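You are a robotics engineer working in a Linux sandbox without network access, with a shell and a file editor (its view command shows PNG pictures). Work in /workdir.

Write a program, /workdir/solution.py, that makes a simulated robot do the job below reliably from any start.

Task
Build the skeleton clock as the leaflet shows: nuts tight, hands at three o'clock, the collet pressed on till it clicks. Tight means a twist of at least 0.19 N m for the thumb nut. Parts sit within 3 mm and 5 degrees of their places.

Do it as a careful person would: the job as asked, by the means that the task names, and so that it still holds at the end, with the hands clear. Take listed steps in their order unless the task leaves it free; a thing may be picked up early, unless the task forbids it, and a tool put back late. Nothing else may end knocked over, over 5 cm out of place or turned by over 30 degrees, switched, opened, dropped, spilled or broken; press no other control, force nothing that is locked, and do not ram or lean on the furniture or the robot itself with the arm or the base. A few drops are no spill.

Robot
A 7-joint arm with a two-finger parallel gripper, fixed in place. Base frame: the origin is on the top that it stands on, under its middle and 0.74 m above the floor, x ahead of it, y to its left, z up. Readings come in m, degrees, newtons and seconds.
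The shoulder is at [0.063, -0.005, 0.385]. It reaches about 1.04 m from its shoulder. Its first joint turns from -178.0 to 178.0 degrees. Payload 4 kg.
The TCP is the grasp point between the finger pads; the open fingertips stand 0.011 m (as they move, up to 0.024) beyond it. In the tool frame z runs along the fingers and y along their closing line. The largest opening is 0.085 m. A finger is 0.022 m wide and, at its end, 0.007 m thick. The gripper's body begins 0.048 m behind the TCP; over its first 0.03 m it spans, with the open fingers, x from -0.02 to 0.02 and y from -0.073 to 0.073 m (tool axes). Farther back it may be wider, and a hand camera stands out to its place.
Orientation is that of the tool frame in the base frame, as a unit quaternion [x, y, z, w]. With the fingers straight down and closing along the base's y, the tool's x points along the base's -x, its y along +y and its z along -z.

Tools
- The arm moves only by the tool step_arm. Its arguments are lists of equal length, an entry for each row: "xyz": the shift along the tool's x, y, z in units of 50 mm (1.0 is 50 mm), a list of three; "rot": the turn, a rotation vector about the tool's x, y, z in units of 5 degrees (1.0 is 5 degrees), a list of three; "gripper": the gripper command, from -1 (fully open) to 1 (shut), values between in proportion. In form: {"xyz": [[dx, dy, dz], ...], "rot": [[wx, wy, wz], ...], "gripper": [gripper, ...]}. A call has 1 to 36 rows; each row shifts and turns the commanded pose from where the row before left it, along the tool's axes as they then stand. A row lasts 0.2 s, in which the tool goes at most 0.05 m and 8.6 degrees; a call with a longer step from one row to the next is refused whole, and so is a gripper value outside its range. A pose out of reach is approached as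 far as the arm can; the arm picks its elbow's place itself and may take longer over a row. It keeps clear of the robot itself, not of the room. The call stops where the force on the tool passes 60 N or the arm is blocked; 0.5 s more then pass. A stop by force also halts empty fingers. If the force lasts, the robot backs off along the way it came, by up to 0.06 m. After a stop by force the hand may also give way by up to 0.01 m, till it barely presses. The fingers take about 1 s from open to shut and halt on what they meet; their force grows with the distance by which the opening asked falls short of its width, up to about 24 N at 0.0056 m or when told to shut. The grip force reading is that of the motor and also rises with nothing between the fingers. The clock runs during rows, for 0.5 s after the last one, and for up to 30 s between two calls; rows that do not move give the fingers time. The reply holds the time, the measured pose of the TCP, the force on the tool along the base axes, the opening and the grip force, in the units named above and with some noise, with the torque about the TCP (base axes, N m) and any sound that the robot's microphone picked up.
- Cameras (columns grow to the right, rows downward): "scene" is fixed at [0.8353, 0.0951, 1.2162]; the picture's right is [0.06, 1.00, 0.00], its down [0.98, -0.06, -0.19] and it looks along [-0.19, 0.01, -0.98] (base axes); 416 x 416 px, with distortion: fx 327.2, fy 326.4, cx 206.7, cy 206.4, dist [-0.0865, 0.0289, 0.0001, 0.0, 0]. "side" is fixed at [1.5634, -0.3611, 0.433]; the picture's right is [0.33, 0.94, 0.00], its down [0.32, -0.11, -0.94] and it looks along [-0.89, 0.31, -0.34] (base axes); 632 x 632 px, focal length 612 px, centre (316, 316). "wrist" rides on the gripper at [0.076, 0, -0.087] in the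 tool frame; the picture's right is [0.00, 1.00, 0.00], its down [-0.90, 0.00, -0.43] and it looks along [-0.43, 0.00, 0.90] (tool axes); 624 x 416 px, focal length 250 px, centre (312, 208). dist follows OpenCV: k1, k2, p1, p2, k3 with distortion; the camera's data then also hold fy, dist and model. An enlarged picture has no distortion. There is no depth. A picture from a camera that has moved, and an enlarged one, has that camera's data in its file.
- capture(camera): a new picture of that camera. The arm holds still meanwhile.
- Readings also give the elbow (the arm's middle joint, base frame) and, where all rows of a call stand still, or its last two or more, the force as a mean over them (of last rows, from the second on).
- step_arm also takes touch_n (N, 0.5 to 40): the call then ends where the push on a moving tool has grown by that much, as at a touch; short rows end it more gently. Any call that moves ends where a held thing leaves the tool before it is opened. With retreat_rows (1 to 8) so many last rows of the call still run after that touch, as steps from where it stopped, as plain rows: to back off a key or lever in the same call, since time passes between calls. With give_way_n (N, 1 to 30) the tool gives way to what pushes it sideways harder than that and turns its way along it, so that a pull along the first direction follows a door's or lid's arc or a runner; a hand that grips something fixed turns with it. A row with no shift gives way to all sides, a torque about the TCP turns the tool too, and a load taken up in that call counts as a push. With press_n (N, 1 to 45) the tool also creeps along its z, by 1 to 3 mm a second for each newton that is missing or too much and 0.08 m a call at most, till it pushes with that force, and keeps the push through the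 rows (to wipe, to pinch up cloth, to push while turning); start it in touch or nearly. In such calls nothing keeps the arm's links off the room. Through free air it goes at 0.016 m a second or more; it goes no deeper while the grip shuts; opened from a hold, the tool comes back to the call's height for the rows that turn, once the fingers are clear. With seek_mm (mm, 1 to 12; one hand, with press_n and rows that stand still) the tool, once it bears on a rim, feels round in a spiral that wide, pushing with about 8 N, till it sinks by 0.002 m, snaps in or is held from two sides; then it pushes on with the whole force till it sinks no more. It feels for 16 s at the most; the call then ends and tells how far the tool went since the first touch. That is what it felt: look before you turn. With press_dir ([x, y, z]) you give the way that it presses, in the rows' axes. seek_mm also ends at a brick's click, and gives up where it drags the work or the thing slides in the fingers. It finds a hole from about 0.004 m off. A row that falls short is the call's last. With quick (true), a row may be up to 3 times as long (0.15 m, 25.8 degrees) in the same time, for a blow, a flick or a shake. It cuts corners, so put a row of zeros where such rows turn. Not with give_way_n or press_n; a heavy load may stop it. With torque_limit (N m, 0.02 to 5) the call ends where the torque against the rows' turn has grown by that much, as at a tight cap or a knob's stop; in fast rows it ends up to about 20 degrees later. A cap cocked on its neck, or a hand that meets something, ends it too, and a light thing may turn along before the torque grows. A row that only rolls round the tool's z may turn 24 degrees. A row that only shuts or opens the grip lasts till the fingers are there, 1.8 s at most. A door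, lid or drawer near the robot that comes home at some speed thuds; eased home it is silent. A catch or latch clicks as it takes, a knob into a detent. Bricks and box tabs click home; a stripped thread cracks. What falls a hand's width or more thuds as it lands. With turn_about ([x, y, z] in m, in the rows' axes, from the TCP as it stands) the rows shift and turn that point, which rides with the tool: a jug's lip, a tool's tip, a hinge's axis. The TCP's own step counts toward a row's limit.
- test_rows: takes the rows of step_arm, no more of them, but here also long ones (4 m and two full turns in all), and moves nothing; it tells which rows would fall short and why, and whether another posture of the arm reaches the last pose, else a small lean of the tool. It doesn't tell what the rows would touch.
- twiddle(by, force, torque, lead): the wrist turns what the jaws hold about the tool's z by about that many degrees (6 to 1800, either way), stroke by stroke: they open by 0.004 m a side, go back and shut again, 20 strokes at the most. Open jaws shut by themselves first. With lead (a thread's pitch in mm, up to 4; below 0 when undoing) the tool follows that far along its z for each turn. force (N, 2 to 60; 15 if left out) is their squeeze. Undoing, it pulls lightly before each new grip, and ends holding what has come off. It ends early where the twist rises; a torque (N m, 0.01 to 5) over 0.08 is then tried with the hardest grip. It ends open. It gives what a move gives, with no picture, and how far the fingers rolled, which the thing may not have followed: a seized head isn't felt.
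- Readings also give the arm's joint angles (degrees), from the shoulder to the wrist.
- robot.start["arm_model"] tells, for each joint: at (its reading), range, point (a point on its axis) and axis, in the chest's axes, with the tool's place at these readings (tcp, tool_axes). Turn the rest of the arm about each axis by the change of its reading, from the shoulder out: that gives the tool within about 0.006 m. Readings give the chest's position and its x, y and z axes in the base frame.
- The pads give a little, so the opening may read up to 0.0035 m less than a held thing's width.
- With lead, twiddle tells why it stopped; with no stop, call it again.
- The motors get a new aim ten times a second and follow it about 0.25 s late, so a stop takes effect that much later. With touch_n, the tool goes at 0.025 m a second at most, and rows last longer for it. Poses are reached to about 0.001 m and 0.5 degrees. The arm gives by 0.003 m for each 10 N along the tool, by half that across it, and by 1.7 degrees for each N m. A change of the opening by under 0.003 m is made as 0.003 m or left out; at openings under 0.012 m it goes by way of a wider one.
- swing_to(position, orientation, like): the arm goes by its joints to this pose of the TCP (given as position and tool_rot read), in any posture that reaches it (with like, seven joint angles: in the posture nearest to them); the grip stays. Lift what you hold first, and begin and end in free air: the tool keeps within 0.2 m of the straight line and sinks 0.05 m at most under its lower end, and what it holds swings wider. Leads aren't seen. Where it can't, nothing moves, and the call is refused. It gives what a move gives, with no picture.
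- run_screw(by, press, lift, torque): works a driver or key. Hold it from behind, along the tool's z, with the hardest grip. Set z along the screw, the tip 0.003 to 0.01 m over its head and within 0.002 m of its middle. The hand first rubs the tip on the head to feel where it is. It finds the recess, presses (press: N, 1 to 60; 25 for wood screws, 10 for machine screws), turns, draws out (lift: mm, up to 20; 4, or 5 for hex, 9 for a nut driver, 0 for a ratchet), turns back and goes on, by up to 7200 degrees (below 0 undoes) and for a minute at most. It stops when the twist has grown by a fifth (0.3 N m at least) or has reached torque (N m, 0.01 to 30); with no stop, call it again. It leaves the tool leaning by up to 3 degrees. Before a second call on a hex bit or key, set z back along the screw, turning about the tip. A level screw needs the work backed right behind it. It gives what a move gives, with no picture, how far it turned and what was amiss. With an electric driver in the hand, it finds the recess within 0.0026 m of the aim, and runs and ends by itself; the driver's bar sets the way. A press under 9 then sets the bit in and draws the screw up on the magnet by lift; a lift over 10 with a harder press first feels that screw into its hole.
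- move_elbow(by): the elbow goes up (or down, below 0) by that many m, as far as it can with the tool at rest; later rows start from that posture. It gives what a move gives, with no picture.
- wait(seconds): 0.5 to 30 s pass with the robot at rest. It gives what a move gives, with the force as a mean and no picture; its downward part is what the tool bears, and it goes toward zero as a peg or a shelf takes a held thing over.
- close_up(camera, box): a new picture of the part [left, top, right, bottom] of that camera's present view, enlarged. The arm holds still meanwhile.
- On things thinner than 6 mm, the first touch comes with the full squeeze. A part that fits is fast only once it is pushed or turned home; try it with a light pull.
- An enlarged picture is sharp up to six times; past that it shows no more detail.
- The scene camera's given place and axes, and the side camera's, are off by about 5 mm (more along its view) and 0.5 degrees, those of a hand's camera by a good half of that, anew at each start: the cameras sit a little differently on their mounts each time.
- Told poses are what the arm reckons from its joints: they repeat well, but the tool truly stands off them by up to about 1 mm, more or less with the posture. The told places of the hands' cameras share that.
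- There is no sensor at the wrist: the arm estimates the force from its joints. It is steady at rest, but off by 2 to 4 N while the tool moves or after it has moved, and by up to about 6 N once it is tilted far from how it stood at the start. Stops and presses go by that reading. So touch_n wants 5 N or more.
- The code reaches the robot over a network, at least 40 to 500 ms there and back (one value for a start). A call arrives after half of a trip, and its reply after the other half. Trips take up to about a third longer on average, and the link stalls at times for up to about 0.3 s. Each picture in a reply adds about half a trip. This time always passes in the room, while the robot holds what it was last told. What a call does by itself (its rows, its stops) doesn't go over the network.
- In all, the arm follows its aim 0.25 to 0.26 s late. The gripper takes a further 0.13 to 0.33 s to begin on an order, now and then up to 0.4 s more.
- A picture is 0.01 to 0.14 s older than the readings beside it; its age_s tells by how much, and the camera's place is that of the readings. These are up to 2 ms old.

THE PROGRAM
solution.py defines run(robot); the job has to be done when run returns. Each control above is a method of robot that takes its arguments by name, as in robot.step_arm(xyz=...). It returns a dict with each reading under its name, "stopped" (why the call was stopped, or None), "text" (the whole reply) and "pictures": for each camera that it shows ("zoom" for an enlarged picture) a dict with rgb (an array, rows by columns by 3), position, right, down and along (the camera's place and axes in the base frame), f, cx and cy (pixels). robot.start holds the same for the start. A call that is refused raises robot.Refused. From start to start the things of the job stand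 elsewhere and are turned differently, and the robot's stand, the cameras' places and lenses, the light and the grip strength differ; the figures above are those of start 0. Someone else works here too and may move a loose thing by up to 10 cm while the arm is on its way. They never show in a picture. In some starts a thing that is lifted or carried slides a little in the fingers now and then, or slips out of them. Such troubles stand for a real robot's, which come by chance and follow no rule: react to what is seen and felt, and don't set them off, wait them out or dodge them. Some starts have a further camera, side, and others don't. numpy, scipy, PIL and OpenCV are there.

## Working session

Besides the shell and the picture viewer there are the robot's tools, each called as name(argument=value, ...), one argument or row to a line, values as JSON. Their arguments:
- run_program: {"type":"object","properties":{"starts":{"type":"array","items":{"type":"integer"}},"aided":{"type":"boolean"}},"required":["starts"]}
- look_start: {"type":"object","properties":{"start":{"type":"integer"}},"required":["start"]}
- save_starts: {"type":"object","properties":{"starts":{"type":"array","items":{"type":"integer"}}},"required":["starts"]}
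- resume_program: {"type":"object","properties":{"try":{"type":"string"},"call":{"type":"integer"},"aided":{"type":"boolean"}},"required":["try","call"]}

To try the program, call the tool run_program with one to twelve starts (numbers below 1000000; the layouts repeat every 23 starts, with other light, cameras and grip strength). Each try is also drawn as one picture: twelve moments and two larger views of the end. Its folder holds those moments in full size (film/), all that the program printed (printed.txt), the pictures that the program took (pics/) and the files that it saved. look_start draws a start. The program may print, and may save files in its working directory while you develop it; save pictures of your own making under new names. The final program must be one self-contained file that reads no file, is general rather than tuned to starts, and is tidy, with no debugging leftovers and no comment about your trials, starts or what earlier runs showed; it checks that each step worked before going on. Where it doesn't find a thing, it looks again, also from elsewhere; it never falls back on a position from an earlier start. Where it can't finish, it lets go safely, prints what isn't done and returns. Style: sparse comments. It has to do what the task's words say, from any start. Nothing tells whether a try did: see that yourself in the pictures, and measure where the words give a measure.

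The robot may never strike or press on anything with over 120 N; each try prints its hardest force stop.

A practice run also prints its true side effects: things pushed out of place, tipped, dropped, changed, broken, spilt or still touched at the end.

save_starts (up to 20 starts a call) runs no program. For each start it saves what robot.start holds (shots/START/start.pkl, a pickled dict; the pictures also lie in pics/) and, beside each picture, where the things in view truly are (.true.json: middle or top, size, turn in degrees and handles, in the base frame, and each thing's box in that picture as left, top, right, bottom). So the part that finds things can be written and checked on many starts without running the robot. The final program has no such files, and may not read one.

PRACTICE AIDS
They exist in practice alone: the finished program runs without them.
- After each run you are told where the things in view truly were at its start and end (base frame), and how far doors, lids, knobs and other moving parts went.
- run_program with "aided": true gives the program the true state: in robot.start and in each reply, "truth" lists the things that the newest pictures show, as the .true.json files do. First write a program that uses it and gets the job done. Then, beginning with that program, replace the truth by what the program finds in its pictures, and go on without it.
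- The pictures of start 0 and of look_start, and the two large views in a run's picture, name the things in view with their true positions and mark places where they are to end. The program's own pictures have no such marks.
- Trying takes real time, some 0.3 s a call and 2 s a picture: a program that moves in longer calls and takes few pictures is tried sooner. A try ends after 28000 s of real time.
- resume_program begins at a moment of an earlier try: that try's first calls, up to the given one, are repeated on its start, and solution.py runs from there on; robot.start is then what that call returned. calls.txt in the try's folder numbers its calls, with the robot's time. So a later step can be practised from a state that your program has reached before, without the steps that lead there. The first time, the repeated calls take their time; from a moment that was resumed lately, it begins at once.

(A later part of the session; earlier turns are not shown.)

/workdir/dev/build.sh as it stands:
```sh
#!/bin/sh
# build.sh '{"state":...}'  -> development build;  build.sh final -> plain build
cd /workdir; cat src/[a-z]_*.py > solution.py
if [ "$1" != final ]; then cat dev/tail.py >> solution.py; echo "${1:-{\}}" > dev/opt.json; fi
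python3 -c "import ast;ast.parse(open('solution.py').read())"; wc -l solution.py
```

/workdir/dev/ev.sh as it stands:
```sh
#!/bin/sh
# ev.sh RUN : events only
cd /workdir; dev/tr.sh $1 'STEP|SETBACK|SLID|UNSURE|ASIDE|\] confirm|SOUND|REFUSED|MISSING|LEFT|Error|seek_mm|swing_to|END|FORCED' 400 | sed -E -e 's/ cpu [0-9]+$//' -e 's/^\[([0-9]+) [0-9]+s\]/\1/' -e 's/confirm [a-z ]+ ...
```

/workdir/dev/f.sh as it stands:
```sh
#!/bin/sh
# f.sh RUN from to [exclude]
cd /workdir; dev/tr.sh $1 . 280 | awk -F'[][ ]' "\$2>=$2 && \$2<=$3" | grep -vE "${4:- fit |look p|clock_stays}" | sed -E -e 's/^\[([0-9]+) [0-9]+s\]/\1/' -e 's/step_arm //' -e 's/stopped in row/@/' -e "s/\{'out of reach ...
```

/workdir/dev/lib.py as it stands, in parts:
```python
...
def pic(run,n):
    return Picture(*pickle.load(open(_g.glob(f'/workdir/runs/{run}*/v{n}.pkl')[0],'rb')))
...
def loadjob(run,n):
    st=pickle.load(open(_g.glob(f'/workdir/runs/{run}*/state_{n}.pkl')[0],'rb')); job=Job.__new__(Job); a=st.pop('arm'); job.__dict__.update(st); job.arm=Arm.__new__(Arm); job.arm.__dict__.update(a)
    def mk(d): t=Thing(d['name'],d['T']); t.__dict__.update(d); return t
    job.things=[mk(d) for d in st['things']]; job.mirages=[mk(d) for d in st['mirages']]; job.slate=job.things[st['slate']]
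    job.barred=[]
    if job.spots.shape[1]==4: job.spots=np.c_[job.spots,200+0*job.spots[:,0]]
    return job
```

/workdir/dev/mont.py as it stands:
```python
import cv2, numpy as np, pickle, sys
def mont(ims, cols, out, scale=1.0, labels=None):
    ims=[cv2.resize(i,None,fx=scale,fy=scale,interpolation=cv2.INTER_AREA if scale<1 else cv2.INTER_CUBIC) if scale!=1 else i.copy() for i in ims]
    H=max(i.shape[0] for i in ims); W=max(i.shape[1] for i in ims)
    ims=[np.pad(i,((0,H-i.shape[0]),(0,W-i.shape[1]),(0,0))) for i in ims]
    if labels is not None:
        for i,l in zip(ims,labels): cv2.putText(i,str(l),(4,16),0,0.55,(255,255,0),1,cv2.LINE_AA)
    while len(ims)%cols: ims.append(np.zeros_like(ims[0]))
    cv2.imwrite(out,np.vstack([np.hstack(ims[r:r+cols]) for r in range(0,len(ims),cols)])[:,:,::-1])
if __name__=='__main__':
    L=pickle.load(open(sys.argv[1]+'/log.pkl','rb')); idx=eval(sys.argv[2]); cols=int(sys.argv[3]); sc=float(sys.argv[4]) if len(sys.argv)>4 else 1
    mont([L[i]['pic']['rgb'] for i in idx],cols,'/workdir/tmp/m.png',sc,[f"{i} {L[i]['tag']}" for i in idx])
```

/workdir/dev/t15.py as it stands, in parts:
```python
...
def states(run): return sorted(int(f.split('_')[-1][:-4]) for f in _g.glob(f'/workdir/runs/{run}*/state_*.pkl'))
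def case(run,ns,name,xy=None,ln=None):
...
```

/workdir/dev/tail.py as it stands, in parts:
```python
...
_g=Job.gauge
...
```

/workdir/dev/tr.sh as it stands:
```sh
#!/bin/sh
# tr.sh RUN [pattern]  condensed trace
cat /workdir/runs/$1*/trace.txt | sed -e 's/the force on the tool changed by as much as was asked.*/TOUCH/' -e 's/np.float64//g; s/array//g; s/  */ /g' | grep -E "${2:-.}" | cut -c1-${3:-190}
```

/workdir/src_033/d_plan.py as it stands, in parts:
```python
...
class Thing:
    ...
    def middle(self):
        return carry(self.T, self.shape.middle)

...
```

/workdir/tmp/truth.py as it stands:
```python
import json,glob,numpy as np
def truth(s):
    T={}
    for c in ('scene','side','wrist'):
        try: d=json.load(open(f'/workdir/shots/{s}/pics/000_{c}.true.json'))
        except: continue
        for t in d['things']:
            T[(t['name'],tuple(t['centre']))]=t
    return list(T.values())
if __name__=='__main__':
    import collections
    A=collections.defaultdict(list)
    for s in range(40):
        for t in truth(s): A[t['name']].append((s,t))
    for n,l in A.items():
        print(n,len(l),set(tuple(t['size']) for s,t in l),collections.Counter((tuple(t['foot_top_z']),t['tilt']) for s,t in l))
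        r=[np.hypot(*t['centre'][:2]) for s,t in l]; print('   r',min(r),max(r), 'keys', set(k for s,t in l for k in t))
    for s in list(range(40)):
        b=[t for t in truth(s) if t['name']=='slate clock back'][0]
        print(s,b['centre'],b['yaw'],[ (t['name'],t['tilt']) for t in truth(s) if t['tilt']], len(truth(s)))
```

View /workdir/tmp/m.png

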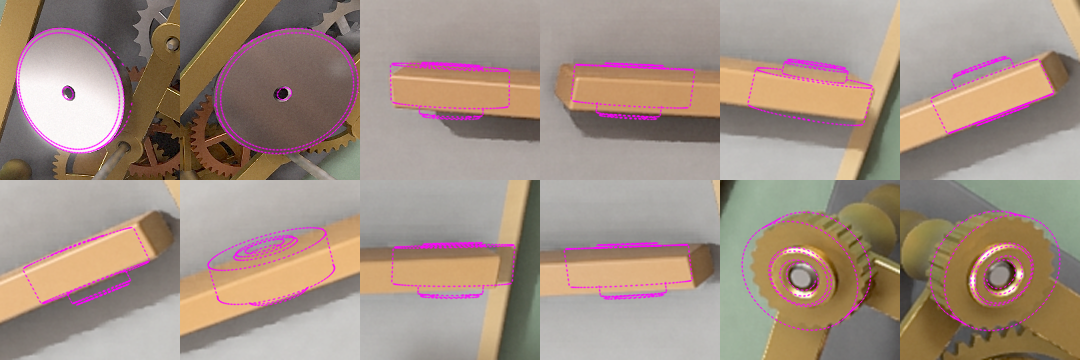

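```bash
cd /workdir; cat > tmp/t3.py <<'EOF'
__name__='x'; exec(open('dev/t15.py').read())
job=loadjob('028_start56',max(s for s in states('028_start56') if s<420)); print([(t.middle.round(),t.fitted) for t in job.things if t.name=='nut'])
EOF
python3 tmp/t3.py; dev/f.sh 033_start101 343 392 'fit |clock_stays|look p|move_elbow| \[-?[0-9. -]+\] F ' 170;  dev/f.sh 033_start103 262 335 'fit |clock_stays|look p|move_elbow| \[-?[0-9. -]+\] F ' 170
```

```text
[(array([ 462., -109.,   74.]), True), (array([ 668., -127.,   73.]), False), (array([ 593., -217.,   75.]), True), (array([536., -19.,  73.]), True)]
343 FORCED bell 10/31 [ 411.7 -250.5 118.8] w 0.0
343 SETBACK the bell slipped out
343 STEP bell cpu 347
347 SETBACK the bell is not where it was
349 discover 5s fallen bell:0.26/133@395,-278 
353 SETBACK the bell is not where it was
363 overview p363
363 discover 0s MISSING ['nut']
363 discover 5s fallen nut:0.77/88@923,-18 MISSING ['bell']
369 SETBACK the bell is not where it was
373 identified 4s bell [ 405.7 -291. 15.3] lean 18 0.70 2
373 grasp 0.9s cost 7.7 [-38.7 451.1 60. 93.1 -10. -0. ] -> [ -5.4 390.5 81.7 -0.3 7.6 0.1] hold at [-0. 0. -3.] 
375 grasp 0.7s cost 6.5 [-38.7 451.9 60.6 88.3 -10. -0. ] -> [ -5.4 390.6 81.7 -4.8 7.4 0.1] hold at [-0. 0. -3.] 
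385 gauged bell [-0. 0.2 -0.4] [0.2 0.6 0. ] 0.76 
389 release at [ 0.5 139.6 36. ]
392 confirm bell OK [ 0.7 -0.4 0. ] yaw -105.1 lean 0.3
392 STEP nut cpu 379
262 SOUND thud
263 FORCED anchor 26/43 [636.3 -47.6 155.5] w 0.0
263 SETBACK the anchor slipped out
263 STEP anchor cpu 140
275 seating [2.5 1.1 0. ] [ 0.4 -2.4 3. ] drift [-0.4 10.9]
279 SETBACK the anchor is not where it was
281 discover 0s MISSING ['anchor']
281 discover 11s fallen anchor:0.96/90@651,-31 
285 identified 22s anchor [651.5 -33.8 6.1] lean 90 0.97 2
285 grasp 60.0s cost 202.9 [ -5.6 633.4 28.1 -30.5 5. -0. ] -> [-72.4 474. 28.2 -0.3 5. -0. ] hold at [-6. 0. -3.] ASIDE
287 grasp 59.2s cost 202.2 [ -5.6 633.3 28.4 -30.5 5. -0. ] -> [-72.3 474.1 28.2 -0.3 5. -0. ] hold at [-6. 0. -3.] ASIDE
296 gauged anchor [-0.1 0.3 0.2] [-0.3 -0.2 -0. ] 0.55 
301 release at [476.6 -68.2 5.8]
303 STEP anchor cpu 312
307 identified 10s anchor [ 187.8 -406.4 6.4] lean 90 0.99 2
307 grasp 2.0s cost 55.5 [-72.5 478.4 29. 0.1 -20. -0. ] -> [-97.3 293.6 52.2 -93.1 70.2 0. ] hold at [-0. -0. -0.5] ASIDE
309 grasp 2.3s cost 55.4 [-72.5 478.4 28.8 0. -20. -0. ] -> [-97.3 293.6 52.2 -93.1 70.2 0. ] hold at [ 0. -0. -0.5] ASIDE
318 gauged anchor [-0.1 0.1 -0.3] [-0.2 0. 0.5] 0.79 
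321 release at [ 485. -291.1 0.4]
323 STEP anchor cpu 327
333 identified 4s anchor [ 1.7 -286.9 1.8] lean 0 1.08 2
333 grasp 0.8s cost 20.9 [-100.6 291.5 63.3 -74.5 20. -0. ] -> [-10.5 534.4 78.8 -36.6 20. -0.1] hold at [-3. 0. -3.] 
335 grasp 0.7s cost 18.3 [-100.7 291.4 62.7 -74.5 20. -0. ] -> [-10.5 534.4 78.8 -36.5 20. -0.1] hold at [-3. 0. -3.] 
```

```bash
cd /workdir; cat > tmp/t3.py <<'EOF'
__name__='x'; exec(open('dev/t15.py').read())
_d=draw
def draw(p,items,z,a,h): return _d(p,items,360,a,h)
ims=case('028_start56',(420,422),'nut')+case('032_start104',(290,292),'nut')
mont(ims,4,'tmp/m.png',1)
EOF
python3 tmp/t3.py
```

```text
56 (420, 422) nut 9s ok nut [ 667.4 -127.3   73.3] lean 180 low 67.4 merit 1.16 2
04 (290, 292) nut 10s ok nut [423.5 -51.9  73.8] lean 0 low 67.9 merit 1.12 2
```

View /workdir/tmp/m.png

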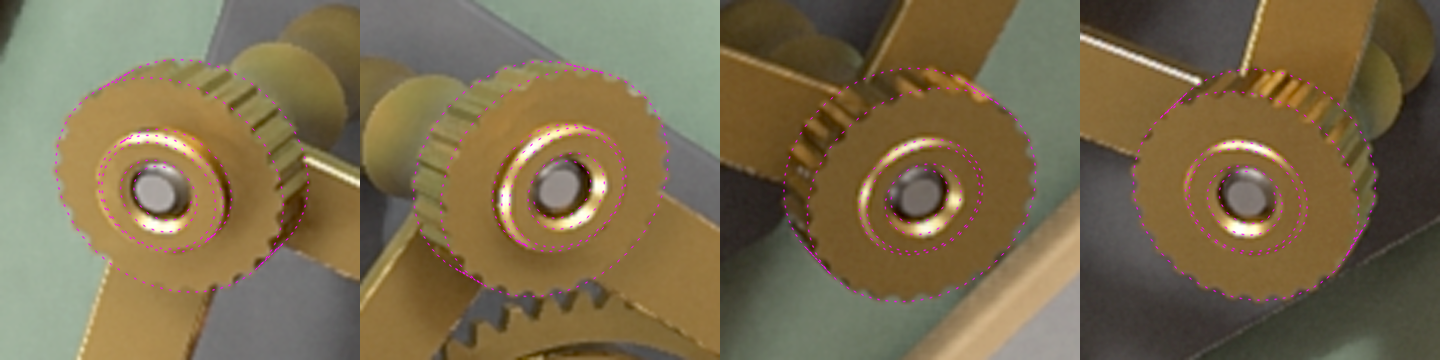

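```bash
cd /workdir; dev/build.sh '{"attempts":10,"nuts":1,"drop":{"*":0.15,"pillar":0.25,"plate":0.9,"ring":0.6,"nut":0.9,"bell":0.6,"hour hand":0.6,"minute hand":0.6,"collet":0.8},"where":[0,1.1]}'
```

```text
2337 solution.py
```

run_program(
  starts=[105,106,107,108],
)

```text
start 105: the program ran to its end; ended at 1438 s after 511 calls; force stops 0; side effects: none; picture: runs/034_start105/film.png
truly, at the start (base frame, m): slate clock back middle [0.515, -0.034, 0.054], turned 45.0 degrees; clock pillar middle [0.221, -0.086, 0.008], turned 46.0 degrees; clock pillar middle [0.412, -0.278, 0.033], turned 170.0 degrees; clock pillar middle [0.281, -0.088, 0.033], turned -145.0 degrees; clock pillar middle [0.317, -0.123, 0.033], turned -134.0 degrees; spring barrel middle [0.593, 0.164, 0.033], turned 45.0 degrees; large copper gear middle [0.66, 0.097, 0.033], turned 45.0 degrees; small brass gear middle [0.74, 0.009, 0.033], turned -156.0 degrees; steel escape gear middle [0.909, 0.253, 0.024], turned 61.0 degrees; pallet anchor middle [0.788, 0.145, 0.033], turned 118.0 degrees; pierced clock plate middle [0.258, -0.255, 0.023], turned 45.0 degrees; clock bell middle [0.641, -0.175, 0.014], turned 67.0 degrees; chapter ring middle [0.714, 0.248, 0.015], turned 45.0 degrees; hour hand middle [0.897, 0.077, 0.007], turned -143.0 degrees; minute hand middle [0.857, 0.176, 0.014], turned 45.0 degrees; thumb nut middle [0.39, -0.237, 0.015], turned -135.0 degrees
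truly, at the end (base frame, m): slate clock back middle [0.515, -0.034, 0.054], turned 45.0 degrees; clock pillar middle [0.639, -0.076, 0.04], turned 111.0 degrees; clock pillar middle [0.556, -0.157, 0.04], turned 170.0 degrees; clock pillar middle [0.518, 0.044, 0.04], turned -90.0 degrees; clock pillar middle [0.436, -0.037, 0.04], turned -104.0 degrees; spring barrel middle [0.572, -0.091, 0.04], turned 31.0 degrees; large copper gear middle [0.541, -0.06, 0.04], turned 12.0 degrees; small brass gear middle [0.537, -0.022, 0.04], turned 174.0 degrees; steel escape gear middle [0.502, -0.021, 0.04], turned 13.0 degrees; pallet anchor middle [0.483, -0.002, 0.04], turned 45.0 degrees; pierced clock plate middle [0.537, -0.057, 0.066], turned 45.0 degrees; clock bell middle [0.442, 0.039, 0.05], turned 96.0 degrees; chapter ring middle [0.541, -0.06, 0.074], turned 45.0 degrees; hour hand middle [0.552, -0.049, 0.084], turned -45.0 degrees; minute hand middle [0.522, -0.041, 0.093], turned 44.0 degrees; thumb nut middle [0.39, -0.237, 0.015], turned -135.0 degrees

start 106: the program ran to its end; ended at 1561 s after 528 calls; force stops 0; side effects: none; picture: runs/034_start106/film.png
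truly, at the start (base frame, m): slate clock back middle [0.514, -0.035, 0.054], turned 35.0 degrees; clock pillar middle [0.164, -0.083, 0.024], turned 171.0 degrees; clock pillar middle [0.323, -0.146, 0.033], turned 29.0 degrees; clock pillar middle [0.306, -0.082, 0.033], turned 22.0 degrees; clock pillar middle [0.286, -0.154, 0.033], turned -73.0 degrees; spring barrel middle [0.593, 0.164, 0.033], turned 45.0 degrees; large copper gear middle [0.66, 0.097, 0.033], turned 45.0 degrees; small brass gear middle [0.716, 0.026, 0.033], turned 45.0 degrees; steel escape gear middle [0.718, -0.101, 0.024], turned -147.0 degrees; pallet anchor middle [0.781, 0.122, 0.033], turned -121.0 degrees; pierced clock plate middle [0.257, -0.26, 0.023], turned 45.0 degrees; clock bell middle [0.346, -0.396, 0.023], turned 45.0 degrees; chapter ring middle [0.722, 0.298, 0.015], turned 101.0 degrees; hour hand middle [0.942, 0.098, 0.005], turned 43.0 degrees; minute hand middle [0.857, 0.176, 0.014], turned 45.0 degrees; thumb nut middle [0.388, -0.242, 0.015], turned -135.0 degrees
truly, at the end (base frame, m): slate clock back middle [0.514, -0.035, 0.054], turned 35.0 degrees; clock pillar middle [0.628, -0.097, 0.04], turned -155.0 degrees; clock pillar middle [0.531, 0.042, 0.04], turned 48.0 degrees; clock pillar middle [0.436, -0.023, 0.04], turned 57.0 degrees; clock pillar middle [0.533, -0.164, 0.04], turned -38.0 degrees; spring barrel middle [0.56, -0.101, 0.04], turned 19.0 degrees; large copper gear middle [0.535, -0.065, 0.04], turned 50.0 degrees; small brass gear middle [0.537, -0.026, 0.04], turned 5.0 degrees; steel escape gear middle [0.504, -0.02, 0.04], turned -122.0 degrees; pallet anchor middle [0.488, 0.003, 0.04], turned 35.0 degrees; pierced clock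 plate middle [0.532, -0.06, 0.066], turned 35.0 degrees; clock bell middle [0.454, 0.05, 0.05], turned 137.0 degrees; chapter ring middle [0.535, -0.064, 0.074], turned 35.0 degrees; hour hand middle [0.548, -0.056, 0.084], turned -55.0 degrees; minute hand middle [0.519, -0.043, 0.093], turned 36.0 degrees; thumb nut middle [0.388, -0.242, 0.015], turned -135.0 degrees

start 107: the program ran to its end; ended at 1774 s after 493 calls; force stops 0; side effects: none; picture: runs/034_start107/film.png
truly, at the start (base frame, m): slate clock back middle [0.586, 0.037, 0.054], turned 45.0 degrees; clock pillar middle [0.354, -0.06, 0.033], turned 45.0 degrees; clock pillar middle [0.463, -0.255, 0.033], turned 126.0 degrees; clock pillar middle [0.38, 0.011, 0.033], turned 113.0 degrees; clock pillar middle [0.423, -0.044, 0.033], turned 49.0 degrees; spring barrel middle [0.663, 0.235, 0.033], turned 45.0 degrees; large copper gear middle [0.73, 0.168, 0.033], turned 45.0 degrees; small brass gear middle [0.787, 0.097, 0.033], turned 45.0 degrees; steel escape gear middle [0.636, 0.149, 0.024], turned 46.0 degrees; pallet anchor middle [0.839, 0.198, 0.033], turned -87.0 degrees; pierced clock plate middle [0.329, -0.184, 0.023], turned 45.0 degrees; clock bell middle [0.223, -0.278, 0.014], turned -103.0 degrees; chapter ring middle [0.785, 0.318, 0.015], turned 45.0 degrees; hour hand middle [0.975, 0.128, 0.005], turned -72.0 degrees; minute hand middle [0.927, 0.247, 0.014], turned 45.0 degrees; thumb nut middle [0.477, -0.157, 0.015], turned 106.0 degrees
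truly, at the end (base frame, m): slate clock back middle [0.586, 0.037, 0.054], turned 45.0 degrees; clock pillar middle [0.589, 0.115, 0.04], turned 90.0 degrees; clock pillar middle [0.627, -0.086, 0.04], turned 147.0 degrees; clock pillar middle [0.709, -0.004, 0.04], turned 92.0 degrees; clock pillar middle [0.508, 0.033, 0.04], turned 79.0 degrees; spring barrel middle [0.642, -0.02, 0.04], turned 29.0 degrees; large copper gear middle [0.611, 0.011, 0.04], turned 30.0 degrees; small brass gear middle [0.607, 0.05, 0.04], turned 29.0 degrees; steel escape gear middle [0.573, 0.049, 0.04], turned 58.0 degrees; pallet anchor middle [0.554, 0.069, 0.04], turned 45.0 degrees; pierced clock plate middle [0.608, 0.015, 0.066], turned 45.0 degrees; clock bell middle [0.513, 0.11, 0.05], turned -10.0 degrees; chapter ring middle [0.611, 0.011, 0.074], turned 46.0 degrees; hour hand middle [0.654, 0.03, 0.031], turned -156.0 degrees; minute hand middle [0.927, 0.247, 0.014], turned 45.0 degrees; thumb nut middle [0.477, -0.157, 0.015], turned 106.0 degrees
Not done: hour hand, minute hand, collet

start 108: the program ran to its end; ended at 1611 s after 529 calls; force stops 0; side effects: none; picture: runs/034_start108/film.png
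truly, at the start (base frame, m): slate clock back middle [0.514, -0.041, 0.054], turned 47.0 degrees; clock pillar middle [0.284, -0.099, 0.033], turned 30.0 degrees; clock pillar middle [0.426, -0.262, 0.033], turned 30.0 degrees; clock pillar middle [0.177, -0.059, 0.024], turned -153.0 degrees; clock pillar middle [0.383, -0.186, 0.033], turned -89.0 degrees; spring barrel middle [0.593, 0.164, 0.033], turned 45.0 degrees; large copper gear middle [0.66, 0.097, 0.033], turned 45.0 degrees; small brass gear middle [0.716, 0.026, 0.033], turned 45.0 degrees; steel escape gear middle [0.918, 0.221, 0.024], turned 65.0 degrees; pallet anchor middle [0.757, 0.113, 0.033], turned 45.0 degrees; pierced clock plate middle [0.258, -0.255, 0.023], turned 45.0 degrees; clock bell middle [0.349, -0.391, 0.023], turned 45.0 degrees; chapter ring middle [0.739, 0.267, 0.015], turned 36.0 degrees; hour hand middle [0.814, 0.07, 0.014], turned 64.0 degrees; minute hand middle [0.857, 0.176, 0.014], turned 45.0 degrees; thumb nut middle [0.39, -0.237, 0.015], turned -135.0 degrees
truly, at the end (base frame, m): slate clock back middle [0.514, -0.041, 0.054], turned 47.0 degrees; clock pillar middle [0.515, 0.039, 0.04], turned 77.0 degrees; clock pillar middle [0.559, -0.163, 0.04], turned 32.0 degrees; clock pillar middle [0.638, -0.078, 0.04], turned -167.0 degrees; clock pillar middle [0.435, -0.045, 0.04], turned -88.0 degrees; spring barrel middle [0.572, -0.096, 0.04], turned 33.0 degrees; large copper gear middle [0.541, -0.066, 0.04], turned 47.0 degrees; small brass gear middle [0.535, -0.027, 0.04], turned 17.0 degrees; steel escape gear middle [0.501, -0.028, 0.04], turned 76.0 degrees; pallet anchor middle [0.481, -0.009, 0.04], turned 47.0 degrees; pierced clock plate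 middle [0.537, -0.062, 0.066], turned 47.0 degrees; clock bell middle [0.439, 0.03, 0.05], turned 97.0 degrees; chapter ring middle [0.541, -0.065, 0.074], turned 47.0 degrees; hour hand middle [0.551, -0.054, 0.084], turned -43.0 degrees; minute hand middle [0.521, -0.047, 0.094], turned 46.0 degrees; thumb nut middle [0.39, -0.237, 0.015], turned -135.0 degrees
```

```bash
cd /workdir; for s in 105 106 107 108; do echo "== $s"; dev/ev.sh 034_start$s 60 | sed -E -e 's/(;[0-9]+ ![a-z ]+ is not where it was)+/;GONE/g' -e "s/(;[0-9]+ MISSING \[[^]]*\])+/;MISS/g" -e 's/ w 0.0//g'; done
```

```text
== 105
0 pillar;MISS ok;pil pil pil bar 118 copper gear;129 FORCED copper gear 7/16 [580.8 -14.8 176.7];129 !copper gear slipped out;129 copper gear;GONE;MISS ok;bra esc anc 235 plate;247 FORCED plate 27/25 [556.5 -74.6 142.9];247 !plate slipped out;247 plate;bel 284 nut;297 FORCED nut 10/11 [ 556.9 -157.3 119.5];297 !nut slipped out;nut 326 ring;339 FORCED ring 20/25 [556.5 -75.5 151.7];339 !ring slipped out;rin 373 hour hand;375 ASIDE;379 !views of the hour hand disagree;379 hour hand;384 ASIDE;395 !fingers missed the hour hand;395 hour hand;399 ASIDE;418 hour hand;422 ASIDE;hou min 484 collet;508 SOUND snap ok;511 END cpu 479 mem 405;
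== 106
pil pil pil pil bar cop bra esc anc 196 plate;208 FORCED plate 14/25 [ 460.2 -156.7 113.4];208 !plate slipped out;pla 239 bell;245 !views of the bell disagree;245 bell;GONE;261 FORCED bell 6/27 [ 420.9 -182.4 117.2];261 !bell slipped out;261 bell;GONE;271 !views of the bell disagree;bel 291 nut;304 FORCED nut 3/9 [ 624.2 -115.8 119.3];304 !nut slipped out;nut nut 371 ring;387 FORCED ring 10/32 [670.3 114.7 120. ];387 !ring slipped out;387 ring;397 !ring slipped out;rin hou 436 minute hand;451 FORCED minute hand 29/28 [530.5 -64.8 149.3];451 !minute hand slipped out;min 484 collet;499 FORCED collet 10/24 [ 503.8 -199.5 114. ];499 !collet slipped out;499 collet;GONE;525 SOUND snap ok;528 END cpu 452 mem 422;
== 107
pil 45 pillar;56 FORCED pillar 1/17 [427.8 26.7 118.9];56 !pillar slipped out;pil 77 pillar;91 !arm did not get there;91 pillar held;94 gauged pillar [-0.5 0.4 15.1] [-0.9 -5.9 -0.1] 0.96 SLID ;99 SEEK ok;103 pillar;GONE ok;bar cop bra esc anc 214 plate;227 FORCED plate 9/24 [ 491.5 -126. 94.1];227 !plate slipped out;pla 248 bell;260 FORCED bell 0/38 [ 236.3 -276.2 117.8];260 !bell slipped out;bel 285 nut;297 FORCED nut 5/13 [508.2 -13.1 113.8];297 !nut slipped out;297 nut;GONE ok;342 ring;354 FORCED ring 25/26 [595.3 -7.5 151.2];354 !ring slipped out;354 ring;370 hour hand;384 FORCED hour hand 18/24 [622. 13.8 150.2];384 !hour hand slipped out;384 hour hand;GONE;MISS;GONE;MISS;GONE;MISS;GONE;MISS;493 END cpu 798 mem 420;
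== 108
pil pil pil pil bar cop bra esc anc 205 plate;218 FORCED plate 1/25 [ 317.3 -264.7 93.3];218 !plate slipped out;pla 239 bell;245 !views of the bell disagree;245 bell;GONE;263 FORCED bell 29/27 [437.1 30.6 126.7];263 !bell slipped out;263 bell;279 nut;289 SOUND thud;290 FORCED nut 6/19 [477.8 -92.4 108.6];290 !nut slipped out;290 nut;306 ASIDE;nut rin hou 394 minute hand;404 FORCED minute hand 24/28 [534.7 -67. 150. ];404 !minute hand slipped out;min 435 collet;447 FORCED collet 16/24 [ 534.2 -107.1 142.1];447 !collet slipped out;447 collet;GONE;MISS;469 ASIDE;486 collet;493 !views of the collet disagree;493 collet;513 gauged collet [ 0.4 -0. 1.8] [ 0.2 -3.1 -0.3] 0.87 SLID ;526 SOUND snap ok;529 END cpu 522 mem 400;
```

```bash
cd /workdir; dev/f.sh 034_start106 239 258 'fit (fallen|upright|<genexpr|attempt|refresh)|clock_stays|move_elbow| \[-?[0-9. -]+\] F ' 170; echo; dev/f.sh 034_start107 86 112 'fit |clock_stays' 170
```

```text
239 look p239 f 257
239 fit confirm plate #473 [534.6 -64.9 63.1] yaw 34.9 lean 0.1 moved [-0.1 0.2 0.2] 0.3 score 1.01
239 fit confirm plate #474 [534.6 -64.9 63.3] yaw 34.9 lean 0.1 moved [ 0.2 0.5 -0. ] 0.2 score 1.01
239 fit confirm plate #475 [534.4 -65.1 70. ] yaw 34.8 lean 1.6 moved [ 0.1 0.3 -0.3] 1.6 score 0.73
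239 confirm plate OK [ 0.5 0.3 -0. ] yaw 0.0 lean 0.2
239 STEP bell cpu 131
241 look p241 f 560
243 look p243 f 541
243 fit triangulate bell #495 [ 345.4 -396.9 7.9] yaw 0.0 lean 0.5 moved [-0.2 0.1 -0.2] 0.5 score 0.80 0.78
243 fit triangulate bell #496 [ 345.2 -396.9 7.9] yaw 0.0 lean 0.0 moved [-0.2 -0. -0. ] 0.0 score 0.79 0.78
243 fit triangulate bell #497 [ 351. -397.3 18. ] yaw 3.6 lean 129.5 moved [-0.1 0.6 -0.5] 1.2 score 0.65 0.09
243 fit triangulate bell #498 [ 347.4 -397.9 14.3] yaw -10.8 lean 135.2 moved [-0. -0.1 -1.5] 3.4 score 0.67 0.30
243 fit triangulate bell #499 [ 348.7 -397.2 18.3] yaw 149.7 lean 177.6 moved [-0.3 0.4 -1.1] 6.9 score 0.64 0.31
243 fit triangulate bell #500 [ 348.8 -397.2 18.3] yaw 82.2 lean 180.0 moved [ 0. -0. 0.1] 0.0 score 0.62 0.29
243 fit triangulate bell #501 [ 356. -397.7 26. ] yaw -0.7 lean 113.6 moved [ 0.2 0.2 -0.3] 1.1 score 0.50 0.08
243 fit triangulate bell #502 [ 347.2 -398.1 18.4] yaw -25.3 lean 149.7 moved [-0.3 0.2 -0.7] 3.9 score 0.63 0.31
243 fit triangulate bell #503 [ 347. -395.8 17.1] yaw 32.0 lean 148.1 moved [-0.2 0.1 -0.6] 2.8 score 0.66 0.29
243 fit triangulate bell #504 [ 353.1 -393.3 29.3] yaw 3.2 lean 125.6 moved [ 0.8 -0.5 0.8] 2.0 score 0.49 0.17
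243 fit triangulate bell #505 [ 348.5 -396. 21.8] yaw -33.1 lean 157.8 moved [ 0.2 0.3 -0.7] 4.2 score 0.64 0.30
243 fit triangulate bell #506 [ 345.4 -396.9 7.9] yaw 0.0 lean 0.5 moved [0. 0.3 0.2] 0.5 score 0.80 0.78
243 fit triangulate bell #507 [ 345.2 -396.9 7.9] yaw 0.0 lean 0.0 moved [-0.2 -0. -0. ] 0.0 score 0.79 0.78
243 fit triangulate bell #508 [ 343.9 -399.2 17.1] yaw 5.3 lean 167.5 moved [ 0. -0. -0.3] 2.6 score 0.58 0.65
243 fit triangulate bell #509 [ 343.5 -396.2 17.1] yaw 5.5 lean 166.6 moved [-0.3 -0.1 -0.6] 1.8 score 0.65 0.58
243 identified 4s bell [ 345.2 -396.9 7.9] lean 0 0.79 2
243 grasp 0.2s cost 0.6 [-54.3 488.8 54.1 0. 0. -0. ] -> [ 7.2 397.4 81.4 3.4 0.1 -0. ] hold at [-0. -0. -3.] 
245 look p245 f 748
245 fit triangulate bell #510 [ 347. -398. 4.2] yaw -0.0 lean 4.3 moved [-0.8 1.7 0.3] 4.3 score 0.28 0.30 0.00
245 SETBACK the views of the bell disagree
245 STEP bell cpu 136
247 look p247 f 563
249 look p249 f 539
249 fit triangulate bell #530 [ 333.6 -437.9 25.7] yaw -1.8 lean 118.2 moved [ 0.2 -0.3 3.3] 5.0 score 0.51 0.31
249 fit triangulate bell #531 [ 355.9 -424.5 23.9] yaw -12.6 lean 112.0 moved [ 0.1 -0.1 0.9] 2.8 score 0.26 0.02
249 fit triangulate bell #532 [ 333.1 -434.8 23.6] yaw 3.3 lean 120.3 moved [-0.5 -1.5 -0.3] 1.0 score 0.62 0.24
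249 fit triangulate bell #533 [ 354.7 -422.8 24. ] yaw -4.4 lean 109.0 moved [ 0.3 -0.1 0.7] 2.6 score 0.28 0.03
249 fit triangulate bell #534 [ 344.8 -427.6 22. ] yaw 26.3 lean 157.8 moved [-0.6 -1. -0.7] 2.1 score 0.26 0.21
249 fit triangulate bell #535 [ 366.8 -416.6 48.4] yaw 12.4 lean 134.2 moved [ 0.2 0.5 -1. ] 0.9 score 0.24 0.09
249 fit triangulate bell #536 [ 368. -407.4 48. ] yaw 0.2 lean 85.3 moved [ 0.7 -0.6 0.2] 4.7 score 0.32 0.16
249 fit triangulate bell #537 [ 364.7 -416.2 58.9] yaw 14.9 lean 164.5 moved [-0.2 0.5 -0.7] 2.1 score 0.31 0.19
249 fit triangulate bell #538 [ 358.7 -421.7 59.3] yaw -6.7 lean 146.4 moved [-0.5 0.2 -1. ] 4.0 score 0.32 0.19
249 fit triangulate bell #539 [ 332.7 -436.9 25.6] yaw 3.3 lean 119.3 moved [ 0.1 -0.3 -0. ] 2.0 score 0.44 0.25
249 fit triangulate bell #540 [ 335.2 -427.5 2.8] yaw 4.7 lean 107.6 moved [-0.4 -0.2 -1.8] 4.4 score 0.18 0.32
249 fit triangulate bell #541 [ 329.5 -440. 5.3] yaw 3.2 lean 104.4 moved [ 0.4 -0.8 -0.4] 2.5 score 0.33 0.26
249 fit triangulate bell #542 [ 329.3 -433. -14.7] yaw -0.4 lean 75.1 moved [ 0.4 -0.2 -2. ] 0.6 score 0.13 0.30
249 fit triangulate bell #543 [ 340.5 -430.5 14.2] yaw 11.5 lean 165.6 moved [-0.3 -0.2 -0.3] 1.6 score 0.29 0.32
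249 fit triangulate bell #544 [ 338.2 -425.5 4. ] yaw -3.6 lean 105.1 moved [0.3 0. 0.8] 2.7 score 0.22 0.29
249 fit triangulate bell #545 [ 341.8 -428.8 5.8] yaw 1.5 lean 168.4 moved [-0.6 -0.1 0.2] 3.4 score 0.26 0.33
249 fit triangulate bell #546 [ 343.3 -425.3 4.6] yaw 1.2 lean 75.1 moved [-1.4 -0.6 -1.8] 1.6 score 0.20 0.16
249 SETBACK the bell is not where it was
251 look p251 f 348
251 discover 8s fallen bell:0.72@397,-321 
253 look p253 f 566
253 identified 0s bell [ 397.2 -323.4 9. ] lean 0 0.82 1
253 grasp 0.3s cost 0.6 [-43.8 467.2 55.2 15. 0. -0. ] -> [ 7.2 397.4 81.4 -1.1 0.1 -0. ] hold at [ 0. 0. -3.] 
255 look p255 f 750
255 fit triangulate bell #655 [ 397.2 -322.8 7.5] yaw -0.0 lean 0.8 moved [-0.5 0.2 -0.1] 0.8 score 0.85 0.67
255 fit triangulate bell #656 [ 397.2 -322.5 7.6] yaw -0.0 lean 0.0 moved [-0.1 0.2 0.2] 0.0 score 0.83 0.68
255 grasp 0.2s cost 0.5 [-43.7 466.6 53.9 15. 0. -0. ] -> [ 7.2 397.4 81.4 -1. 0.1 -0. ] hold at [ 0. -0. -3.] 

86 3 [ 464. -256.9 76.9] F [-0.3 0.1 -1.8] w 14.8 [-31 50 3 100 -4 30 19] 
87 20 [626.8 -93.1 139.5] F [-2.8 -5.7 -0.3] w 15.1 [-8 52 2 77 -1 52 7] 
88 4 [588.9 -82.9 183.8] F [ 0.7 -0.7 -1.7] w 15.1 [-8 44 1 85 -1 51 8] 
89 13 [592. -82.8 380. ] F [-1.1 0.1 0.7] w 15.1 [-7 33 3 66 -2 81 2] 
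90 move_elbow 0 {'by': 0.2} [592. -82.8 379.9] F [-1. 0. 0.9] w 15.1 [-7 33 3 66 -2 81 2] OOR 'row 1'}
91 17 [630.1 -89.8 142.5] F [-2.5 0.6 5.6] w 15.1 [-8 52 2 77 -1 52 8] 
91 SETBACK the arm did not get there
91 STEP pillar held cpu 64
92 8 [629.5 -87.5 141.9] F [-0.8 -0.2 6.9] w 15.1 [-8 51 1 77 -2 51 8] 
93 look p93 f 250
94 look p94 f 606
94 gauged pillar [-0.5 0.4 15.1] [-0.9 -5.9 -0.1] 0.96 SLID 
95 3 [626. -88.7 141.7] F [-2.4 -2.2 4.5] w 14.8 [-10 48 0 85 -2 41 10] 
96 3 [625.9 -88.2 141.7] F [-1.7 -1.8 3.7] w 14.8 [-10 48 0 85 -2 41 9] 
97 3 [626.1 -87.7 141.9] F [-1. -2.1 2. ] w 14.8 [-10 48 0 85 -2 41 9] 
98 19 T [626.2 -87.2 142. ] F [-0.5 0.5 0. ] w 14.8 [-10 48 0 85 -2 41 9] @ 3: TOUCH
99 4 {'press_n': 8, 'seek_mm': 4, 'press_dir': [-0.09946393927708726, 0.018065825779266062, 0.994877153583495]} [627.6 -89.1 78.5] F [-0.3 1. -1. ] w 14.8 [-10 55 -1 85 -
100 3 T [627.8 -89.1 78.4] F [-1.4 1.2 2.2] w 14.8 [-10 55 0 85 -3 35 10] 
100 release at [-58.2 -81.2 16.9]
101 1 [627.8 -89. 78.4] F [-0.1 1. -1.5] w 22.7 [-10 55 -1 85 -3 35 10] 
102 6 [624.6 -89.8 112. ] F [-0.9 1.4 -0.4] w 22.7 [-11 51 0 85 -3 38 10] 
103 look p103 f 814
103 confirm pillar OK [0.3 0.3 0. ] yaw -29.9 lean 0.3
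103 STEP pillar cpu 65
104 11 [418.2 -59.4 131.4] F [ 0. -2. -0.8] w 60.1 [-10 35 -1 122 1 23 13] 
105 look p105 f 560
105 SETBACK the pillar is not where it was
106 7 [418.4 -59.5 189.2] F [ 0.2 1.5 -3.4] w 60.1 [-10 27 -1 120 1 33 13] 
107 look p107 f 347
107 discover 0s pillar:0.86 
108 8 [369.1 -76. 141.2] F [-0.3 0.9 -2.1] w 60.1 [-14 31 0 130 1 20 15] 
109 look p109 f 560
109 identified 0s pillar [382.8 9.9 9. ] lean 0 1.00 1
109 grasp 0.3s cost 0.6 [ 1.8 323. 55.7 15. 0. -0. ] -> [ -0.5 651.3 62.4 2. 0. -0. ] hold at [ -0. 0. -14.] 
110 8 [381.9 8.8 106.9] F [-0.7 0.7 -1.1] w 36.0 [ 0 37 -1 130 4 13 12] 
111 look p111 f 854
111 grasp 0.4s cost 0.6 [ 1.9 322.6 54.2 15. 0. -0. ] -> [ -0.5 651.3 62.4 2.2 0. -0. ] hold at [ 0. 0. -14.] 
112 4 [381.4 10.1 85.8] F [ 2.3 1.8 -1.1] w 22.7 [ 1 40 -1 130 4 9 12] 
```

```bash
cd /workdir; grep -h "SLID" runs/02[6-9]*/trace.txt runs/03*/trace.txt | sed -E 's/^\[[^]]*\] gauged //' | cut -c1-70 | sort | column -c 200 | head -40; cat > tmp/t2.py <<'EOF'
exec(open('dev/lib.py').read())
import os
ns=sorted(int(f.split('/v')[-1][:-4]) for f in _g.glob('runs/034_start107/v*.pkl')); ns=[n for n in ns if n>384][:10]; print(ns)
ims=[cv2.resize(pic('034_start107',n).rgb,(520,347),interpolation=cv2.INTER_AREA) for n in [ns[i] for i in (0,2,4,6,7,8)]]
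mont(ims,3,'tmp/m.png')
EOF
python3 tmp/t2.py
```

```text
[386, 388, 390, 392, 395, 397, 399, 401, 403, 413]bash: column: command not found
```

View /workdir/tmp/m.png

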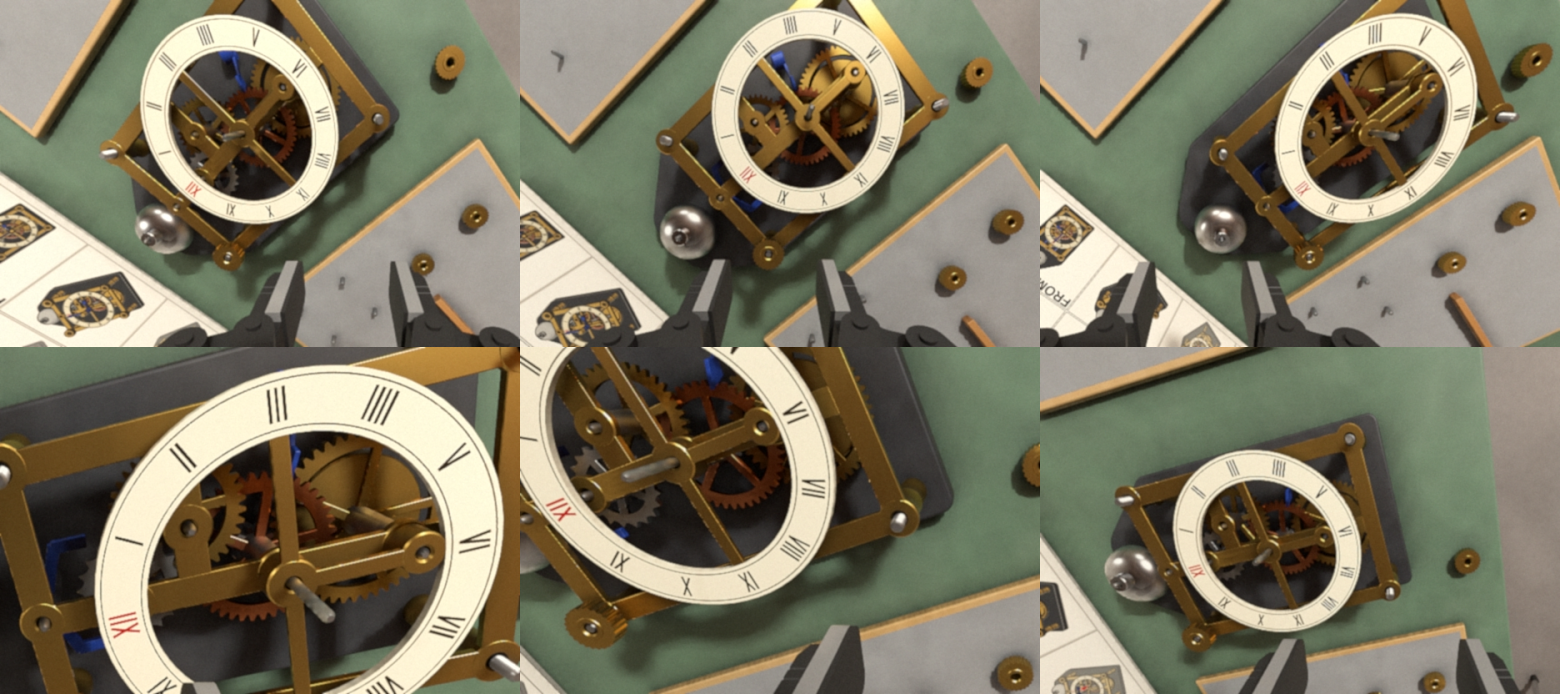

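```bash
cd /workdir; grep -h "SLID" runs/02[6-9]*/trace.txt runs/03*/trace.txt | sed -E 's/^\[[^]]*\] gauged //; s/ +/ /g; s/ SLID//' | cut -c1-60 | sort | tr '\n' '|'; echo; dev/f.sh 034_start105 373 400 'fit (fallen|upright|<genexpr|attempt|refresh|triang)|clock_stays|move_elbow' 170
```

```text
barrel [ 0.6 -0.1 4.7] [-0.4 -0.5 2.3] 0.82 |bell [ 0.3 0.3 -1.8] [ -0.2 -27.9 -0.1] 0.72 |bell [-0.6 0.8 -3.2] [-1.8 -4.1 0.9] 0.70 |bell [-0.7 -0. 0.5] [ 0.1 6.2 -0. ] 0.54 |bell [-0.7 0. 1.1] [-0.2 5.8 0. ] 0.59 |bell [-0.8 -0.2 0.2] [ 0.5 3.1 -0.2] 0.59 |bell [-1.1 -0.1 1.2] [-0.2 2. 0. ] 0.59 |bell [0.6 0.2 1.7] [ 0. -0.1 -0. ] 0.62 |collet [ 0.4 -0. 1.8] [ 0.2 -3.1 -0.3] 0.87 |collet [ 1.1 -0. -4.1] [ 0.2 -23.5 0.1] 0.92 |collet [-0.2 0. 0.3] [-0.1 -3.3 -0. ] 0.98 |collet [-0.9 0.3 -5.1] [ 0.2 -20.4 0. ] 0.65 |collet [0.2 0.6 1. ] [ -0.1 -18.6 -0.1] 0.84 |collet [0.6 0.4 5. ] [-0.1 -3.7 -0. ] 0.87 |copper gear [-0.3 0.3 3.1] [0.2 0.3 2.7] 0.57 |escape gear [-0.7 0.1 1.4] [0.6 1.6 2.2] 0.39 |escape gear [-0.8 0.1 1.3] [-0.1 0.9 -0.1] 0.46 |escape gear [-2. 0.4 11.2] [-0.1 5.4 -0.3] 0.28 |escape gear [-2.3 0.2 2.9] [-0.3 0.4 0.3] 0.67 |escape gear [-7.8 -0.4 10.9] [-0.3 16.5 0.3] 0.43 |hour hand [-10. 0.1 8.2] [ -0. -15.1 -0. ] 0.69 |hour hand [-10.5 -0.1 8.1] [ 0.1 21.4 -0.4] 0.67 |hour hand [0.1 0. 2.1] [ 0.2 -3. 0.1] 0.93 |minute hand [-0.4 -0.1 0.3] [-0. -3.5 0.2] 1.00 |minute hand [-0.6 0.1 0.8] [ 0. -3.9 0.4] 0.86 |minute hand [-1. 0.8 -1.3] [-0.2 0.7 1.2] 0.79 |nut [ 0.1 0.1 14.1] [ 0.1 -17.9 0. ] 0.82 |nut [ 0.2 -0.3 -4.3] [ 0.1 20. -0. ] 0.28 UNSURE|nut [ 0.3 -0. -3.4] [-0.2 18.1 0. ] 0.26 UNSURE|nut [ 0.3 -0.1 13.7] [ 0.1 -18.4 0. ] 0.80 |nut [ 0.3 0.2 -4.6] [ 0.1 26.1 -0. ] 0.27 UNSURE|nut [ 0.5 -0.4 14.6] [ -0. -11.3 -0. ] 0.75 |nut [ 0.5 0. 13.8] [ 0.1 -19.1 0.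 ] 0.79 |nut [ 0.6 -0. 14.3] [ 0. -15.8 0. ] 0.82 |nut [ 0.6 0. -3.3] [-0.1 29. 0. ] 0.25 UNSURE|nut [ 0.6 0.2 -5.1] [ 0.2 23.9 -0. ] 0.35 UNSURE|nut [ 0.6 0.4 -4.1] [-0.1 26.4 -0. ] 0.28 UNSURE|nut [ 0.7 0.7 14.8] [ 0.1 -3.7 0. ] 0.76 |nut [ 0.8 -0. -4. ] [-0.1 23.4 -0. ] 0.28 UNSURE|nut [ 0.8 -0.1 14.1] [ -0. -18. -0.] 0.72 |nut [ 0.8 -0.2 14.2] [ 0. -11.3 0. ] 0.80 |nut [ 0.8 0.2 -4.6] [ 0. 26. -0.] 0.29 UNSURE|nut [-0.1 0.5 14.3] [ 0.1 -13.8 0. ] 0.69 |nut [-0.1 0.8 13.6] [ 0.3 -12.9 0.1] 0.78 |nut [-0.2 -0.2 14.3] [ 0.1 -18.8 0. ] 0.84 |nut [-0.2 -0.6 14.6] [ 0.1 -2.5 0. ] 0.78 |nut [-0.3 -0.1 -3.6] [ 0.2 18.7 -0. ] 0.30 UNSURE|nut [-0.3 0.3 -3.3] [-0.2 18.7 0. ] 0.31 UNSURE|nut [-1.8 0.1 8.5] [ -0.3 -20.4 -0.1] 0.63 |nut [0.1 0.3 0.5] [ 6.5 -8.4 0.8] 0.72 |nut [0.1 0.4 2.4] [-0.1 1.6 0. ] 0.81 |nut [0.4 0.2 1.6] [ 0.1 1.9 -0. ] 0.78 |nut [0.6 0.8 2.1] [-1.6 -7.3 1.9] 0.87 |pillar [ 0.1 -0.2 3.4] [-0.4 -4.6 0. ] 0.93 |pillar [ 0.5 0.3 14.3] [ 0.2 5.4 -0. ] 0.81 |pillar [ 0.7 -0.1 1.4] [-0. -0.2 0. ] 0.96 |pillar [ 1.2 -0.2 2.1] [-0.3 -5.6 0.1] 1.06 |pillar [ 1.9 0.1 16.4] [ 0.1 5.8 -0. ] 0.86 |pillar [ 2.5 -0.1 4. ] [ 0.1 18.6 0.3] 0.99 |pillar [-0.1 -0.2 15.1] [-0. 0.3 0. ] 0.97 |pillar [-0.5 0.4 15.1] [-0.9 -5.9 -0.1] 0.96 |plate [0.1 0.1 0.4] [-8.5 0. -0.1] 1.04 |
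373 look p373 f 368
373 fit confirm ring #1250 [541.4 -60.1 68.5] yaw 44.7 lean 0.4 moved [-0.3 -0.2 -0.2] 0.2 score 1.19
373 fit confirm ring #1251 [541.4 -60.1 68.4] yaw 44.7 lean 0.3 moved [ 0.4 -0.2 -0.1] 0.3 score 1.19
373 fit confirm ring #1252 [541.3 -60. 75.5] yaw 44.7 lean 1.3 moved [ 0.3 -0.2 -0. ] 1.2 score 1.01
373 confirm ring OK [ 0.1 -0.5 -0.1] yaw -0.3 lean 0.3
373 STEP hour hand cpu 340
374 17 [811.9 125. 105.4] F [1.5 0.3 1.6] w 59.6 [ 3 72 -12 40 5 55 28] 
375 look p375 f 560
375 identified 2s hour hand [909.9 86.7 -0. ] lean 0 0.80 1
375 grasp 0.7s cost 69.8 [ 6.5 845.4 26.3 -46.1 50. -0. ] -> [-87.9 322.1 26.3 -91.4 50. -0. ] hold at [-7. 0. -2.] ASIDE
376 19 [823.8 17.8 98.3] F [0.7 0.2 0.6] w 59.6 [ 6 72 8 40 -1 55 -29] 
377 look p377 f 770
378 12 [879. 111.1 48.7] F [4.3 0.9 0.1] w 33.6 [ 33 90 44 36 7 41 -83] 
379 look p379 f 834
379 SETBACK the views of the hour hand disagree
379 STEP hour hand cpu 343
381 12 [822.4 18.9 104.9] F [ 0.3 -0.9 0. ] w 59.6 [ 0 73 -17 40 28 58 -41] 
382 look p382 f 558
383 19 [813.6 118.4 110.2] F [-0.9 -0.6 -0.4] w 59.6 [ -4 75 -36 40 32 58 17] 
384 look p384 f 543
384 identified 28s hour hand [906.6 90.7 6.2] lean 90 1.12 2
384 grasp 10.6s cost 38.0 [ 5.9 847.4 30.7 -30.7 30. 5. ] -> [ 32.8 630.5 31.5 -1.1 30. 5. ] hold at [-0. -0. -3.2] ASIDE
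386 14 [882.5 93.2 66.1] F [1.9 1.4 1.9] w 35.6 [ 18 77 23 42 -10 36 -37] 
387 look p387 f 868
387 grasp 9.7s cost 37.0 [ 5.9 847.4 30.8 -30.7 30. 5. ] -> [ 32.8 630.5 31.5 -1.1 30. 5. ] hold at [ 0. -0. -3.2] ASIDE
388 3 [892.1 90. 49. ] F [0.3 1.3 1.2] w 22.8 [ 17 81 23 37 -10 37 -38] 
389 3 [892.2 90.1 49.4] F [0.6 1.3 1.3] w 22.8 [ 17 80 23 38 -10 36 -38] 
390 6 T [902.6 87.1 30.8] F [-1. 0.4 1.6] w 22.8 [ 16 84 24 31 -10 39 -39] 
391 3 [902.6 87.1 31.8] F [-0.5 0.4 2.2] w 22.8 [ 16 84 23 31 -10 39 -38] 
392 3 [902.6 86.9 30.3] F [0.2 0.4 2.1] w 22.8 [ 16 84 23 31 -10 39 -39] 
393 1 [904.6 89.1 36.7] F [-1.4 1.3 6.2] w 0.0 [ 16 84 23 31 -10 39 -38] 
394 1 [904.4 89.1 36.9] F [-0.4 0.4 1.2] w 22.8 [ 16 84 23 31 -10 39 -38] 
395 2 [890.1 87.3 42.2] F [-0.3 0.3 1.7] w 22.8 [ 17 81 22 38 -10 36 -37] 
395 SETBACK the fingers missed the hour hand
395 STEP hour hand cpu 391
396 9 [823.3 18.3 108. ] F [0.6 0.6 0.1] w 60.1 [ 9 72 17 39 -10 57 -26] 
397 look p397 f 562
398 19 [819.7 125. 100. ] F [-1.8 -0.5 1.9] w 60.1 [ 6 74 -3 36 -5 57 31] 
399 look p399 f 543
399 identified 24s hour hand [913.8 89.9 6.2] lean 90 1.07 2
399 grasp 2.4s cost 123.8 [ 5.6 854.7 28.1 18.1 30. -0. ] -> [ 31.8 639.6 28.8 -0. 30. -0.1] hold at [-6. -0. -3.] ASIDE
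400 8 [892.7 74.3 62.5] F [-1.8 1. 1.5] w 30.0 [ -1 78 -6 39 -10 36 32] 
```

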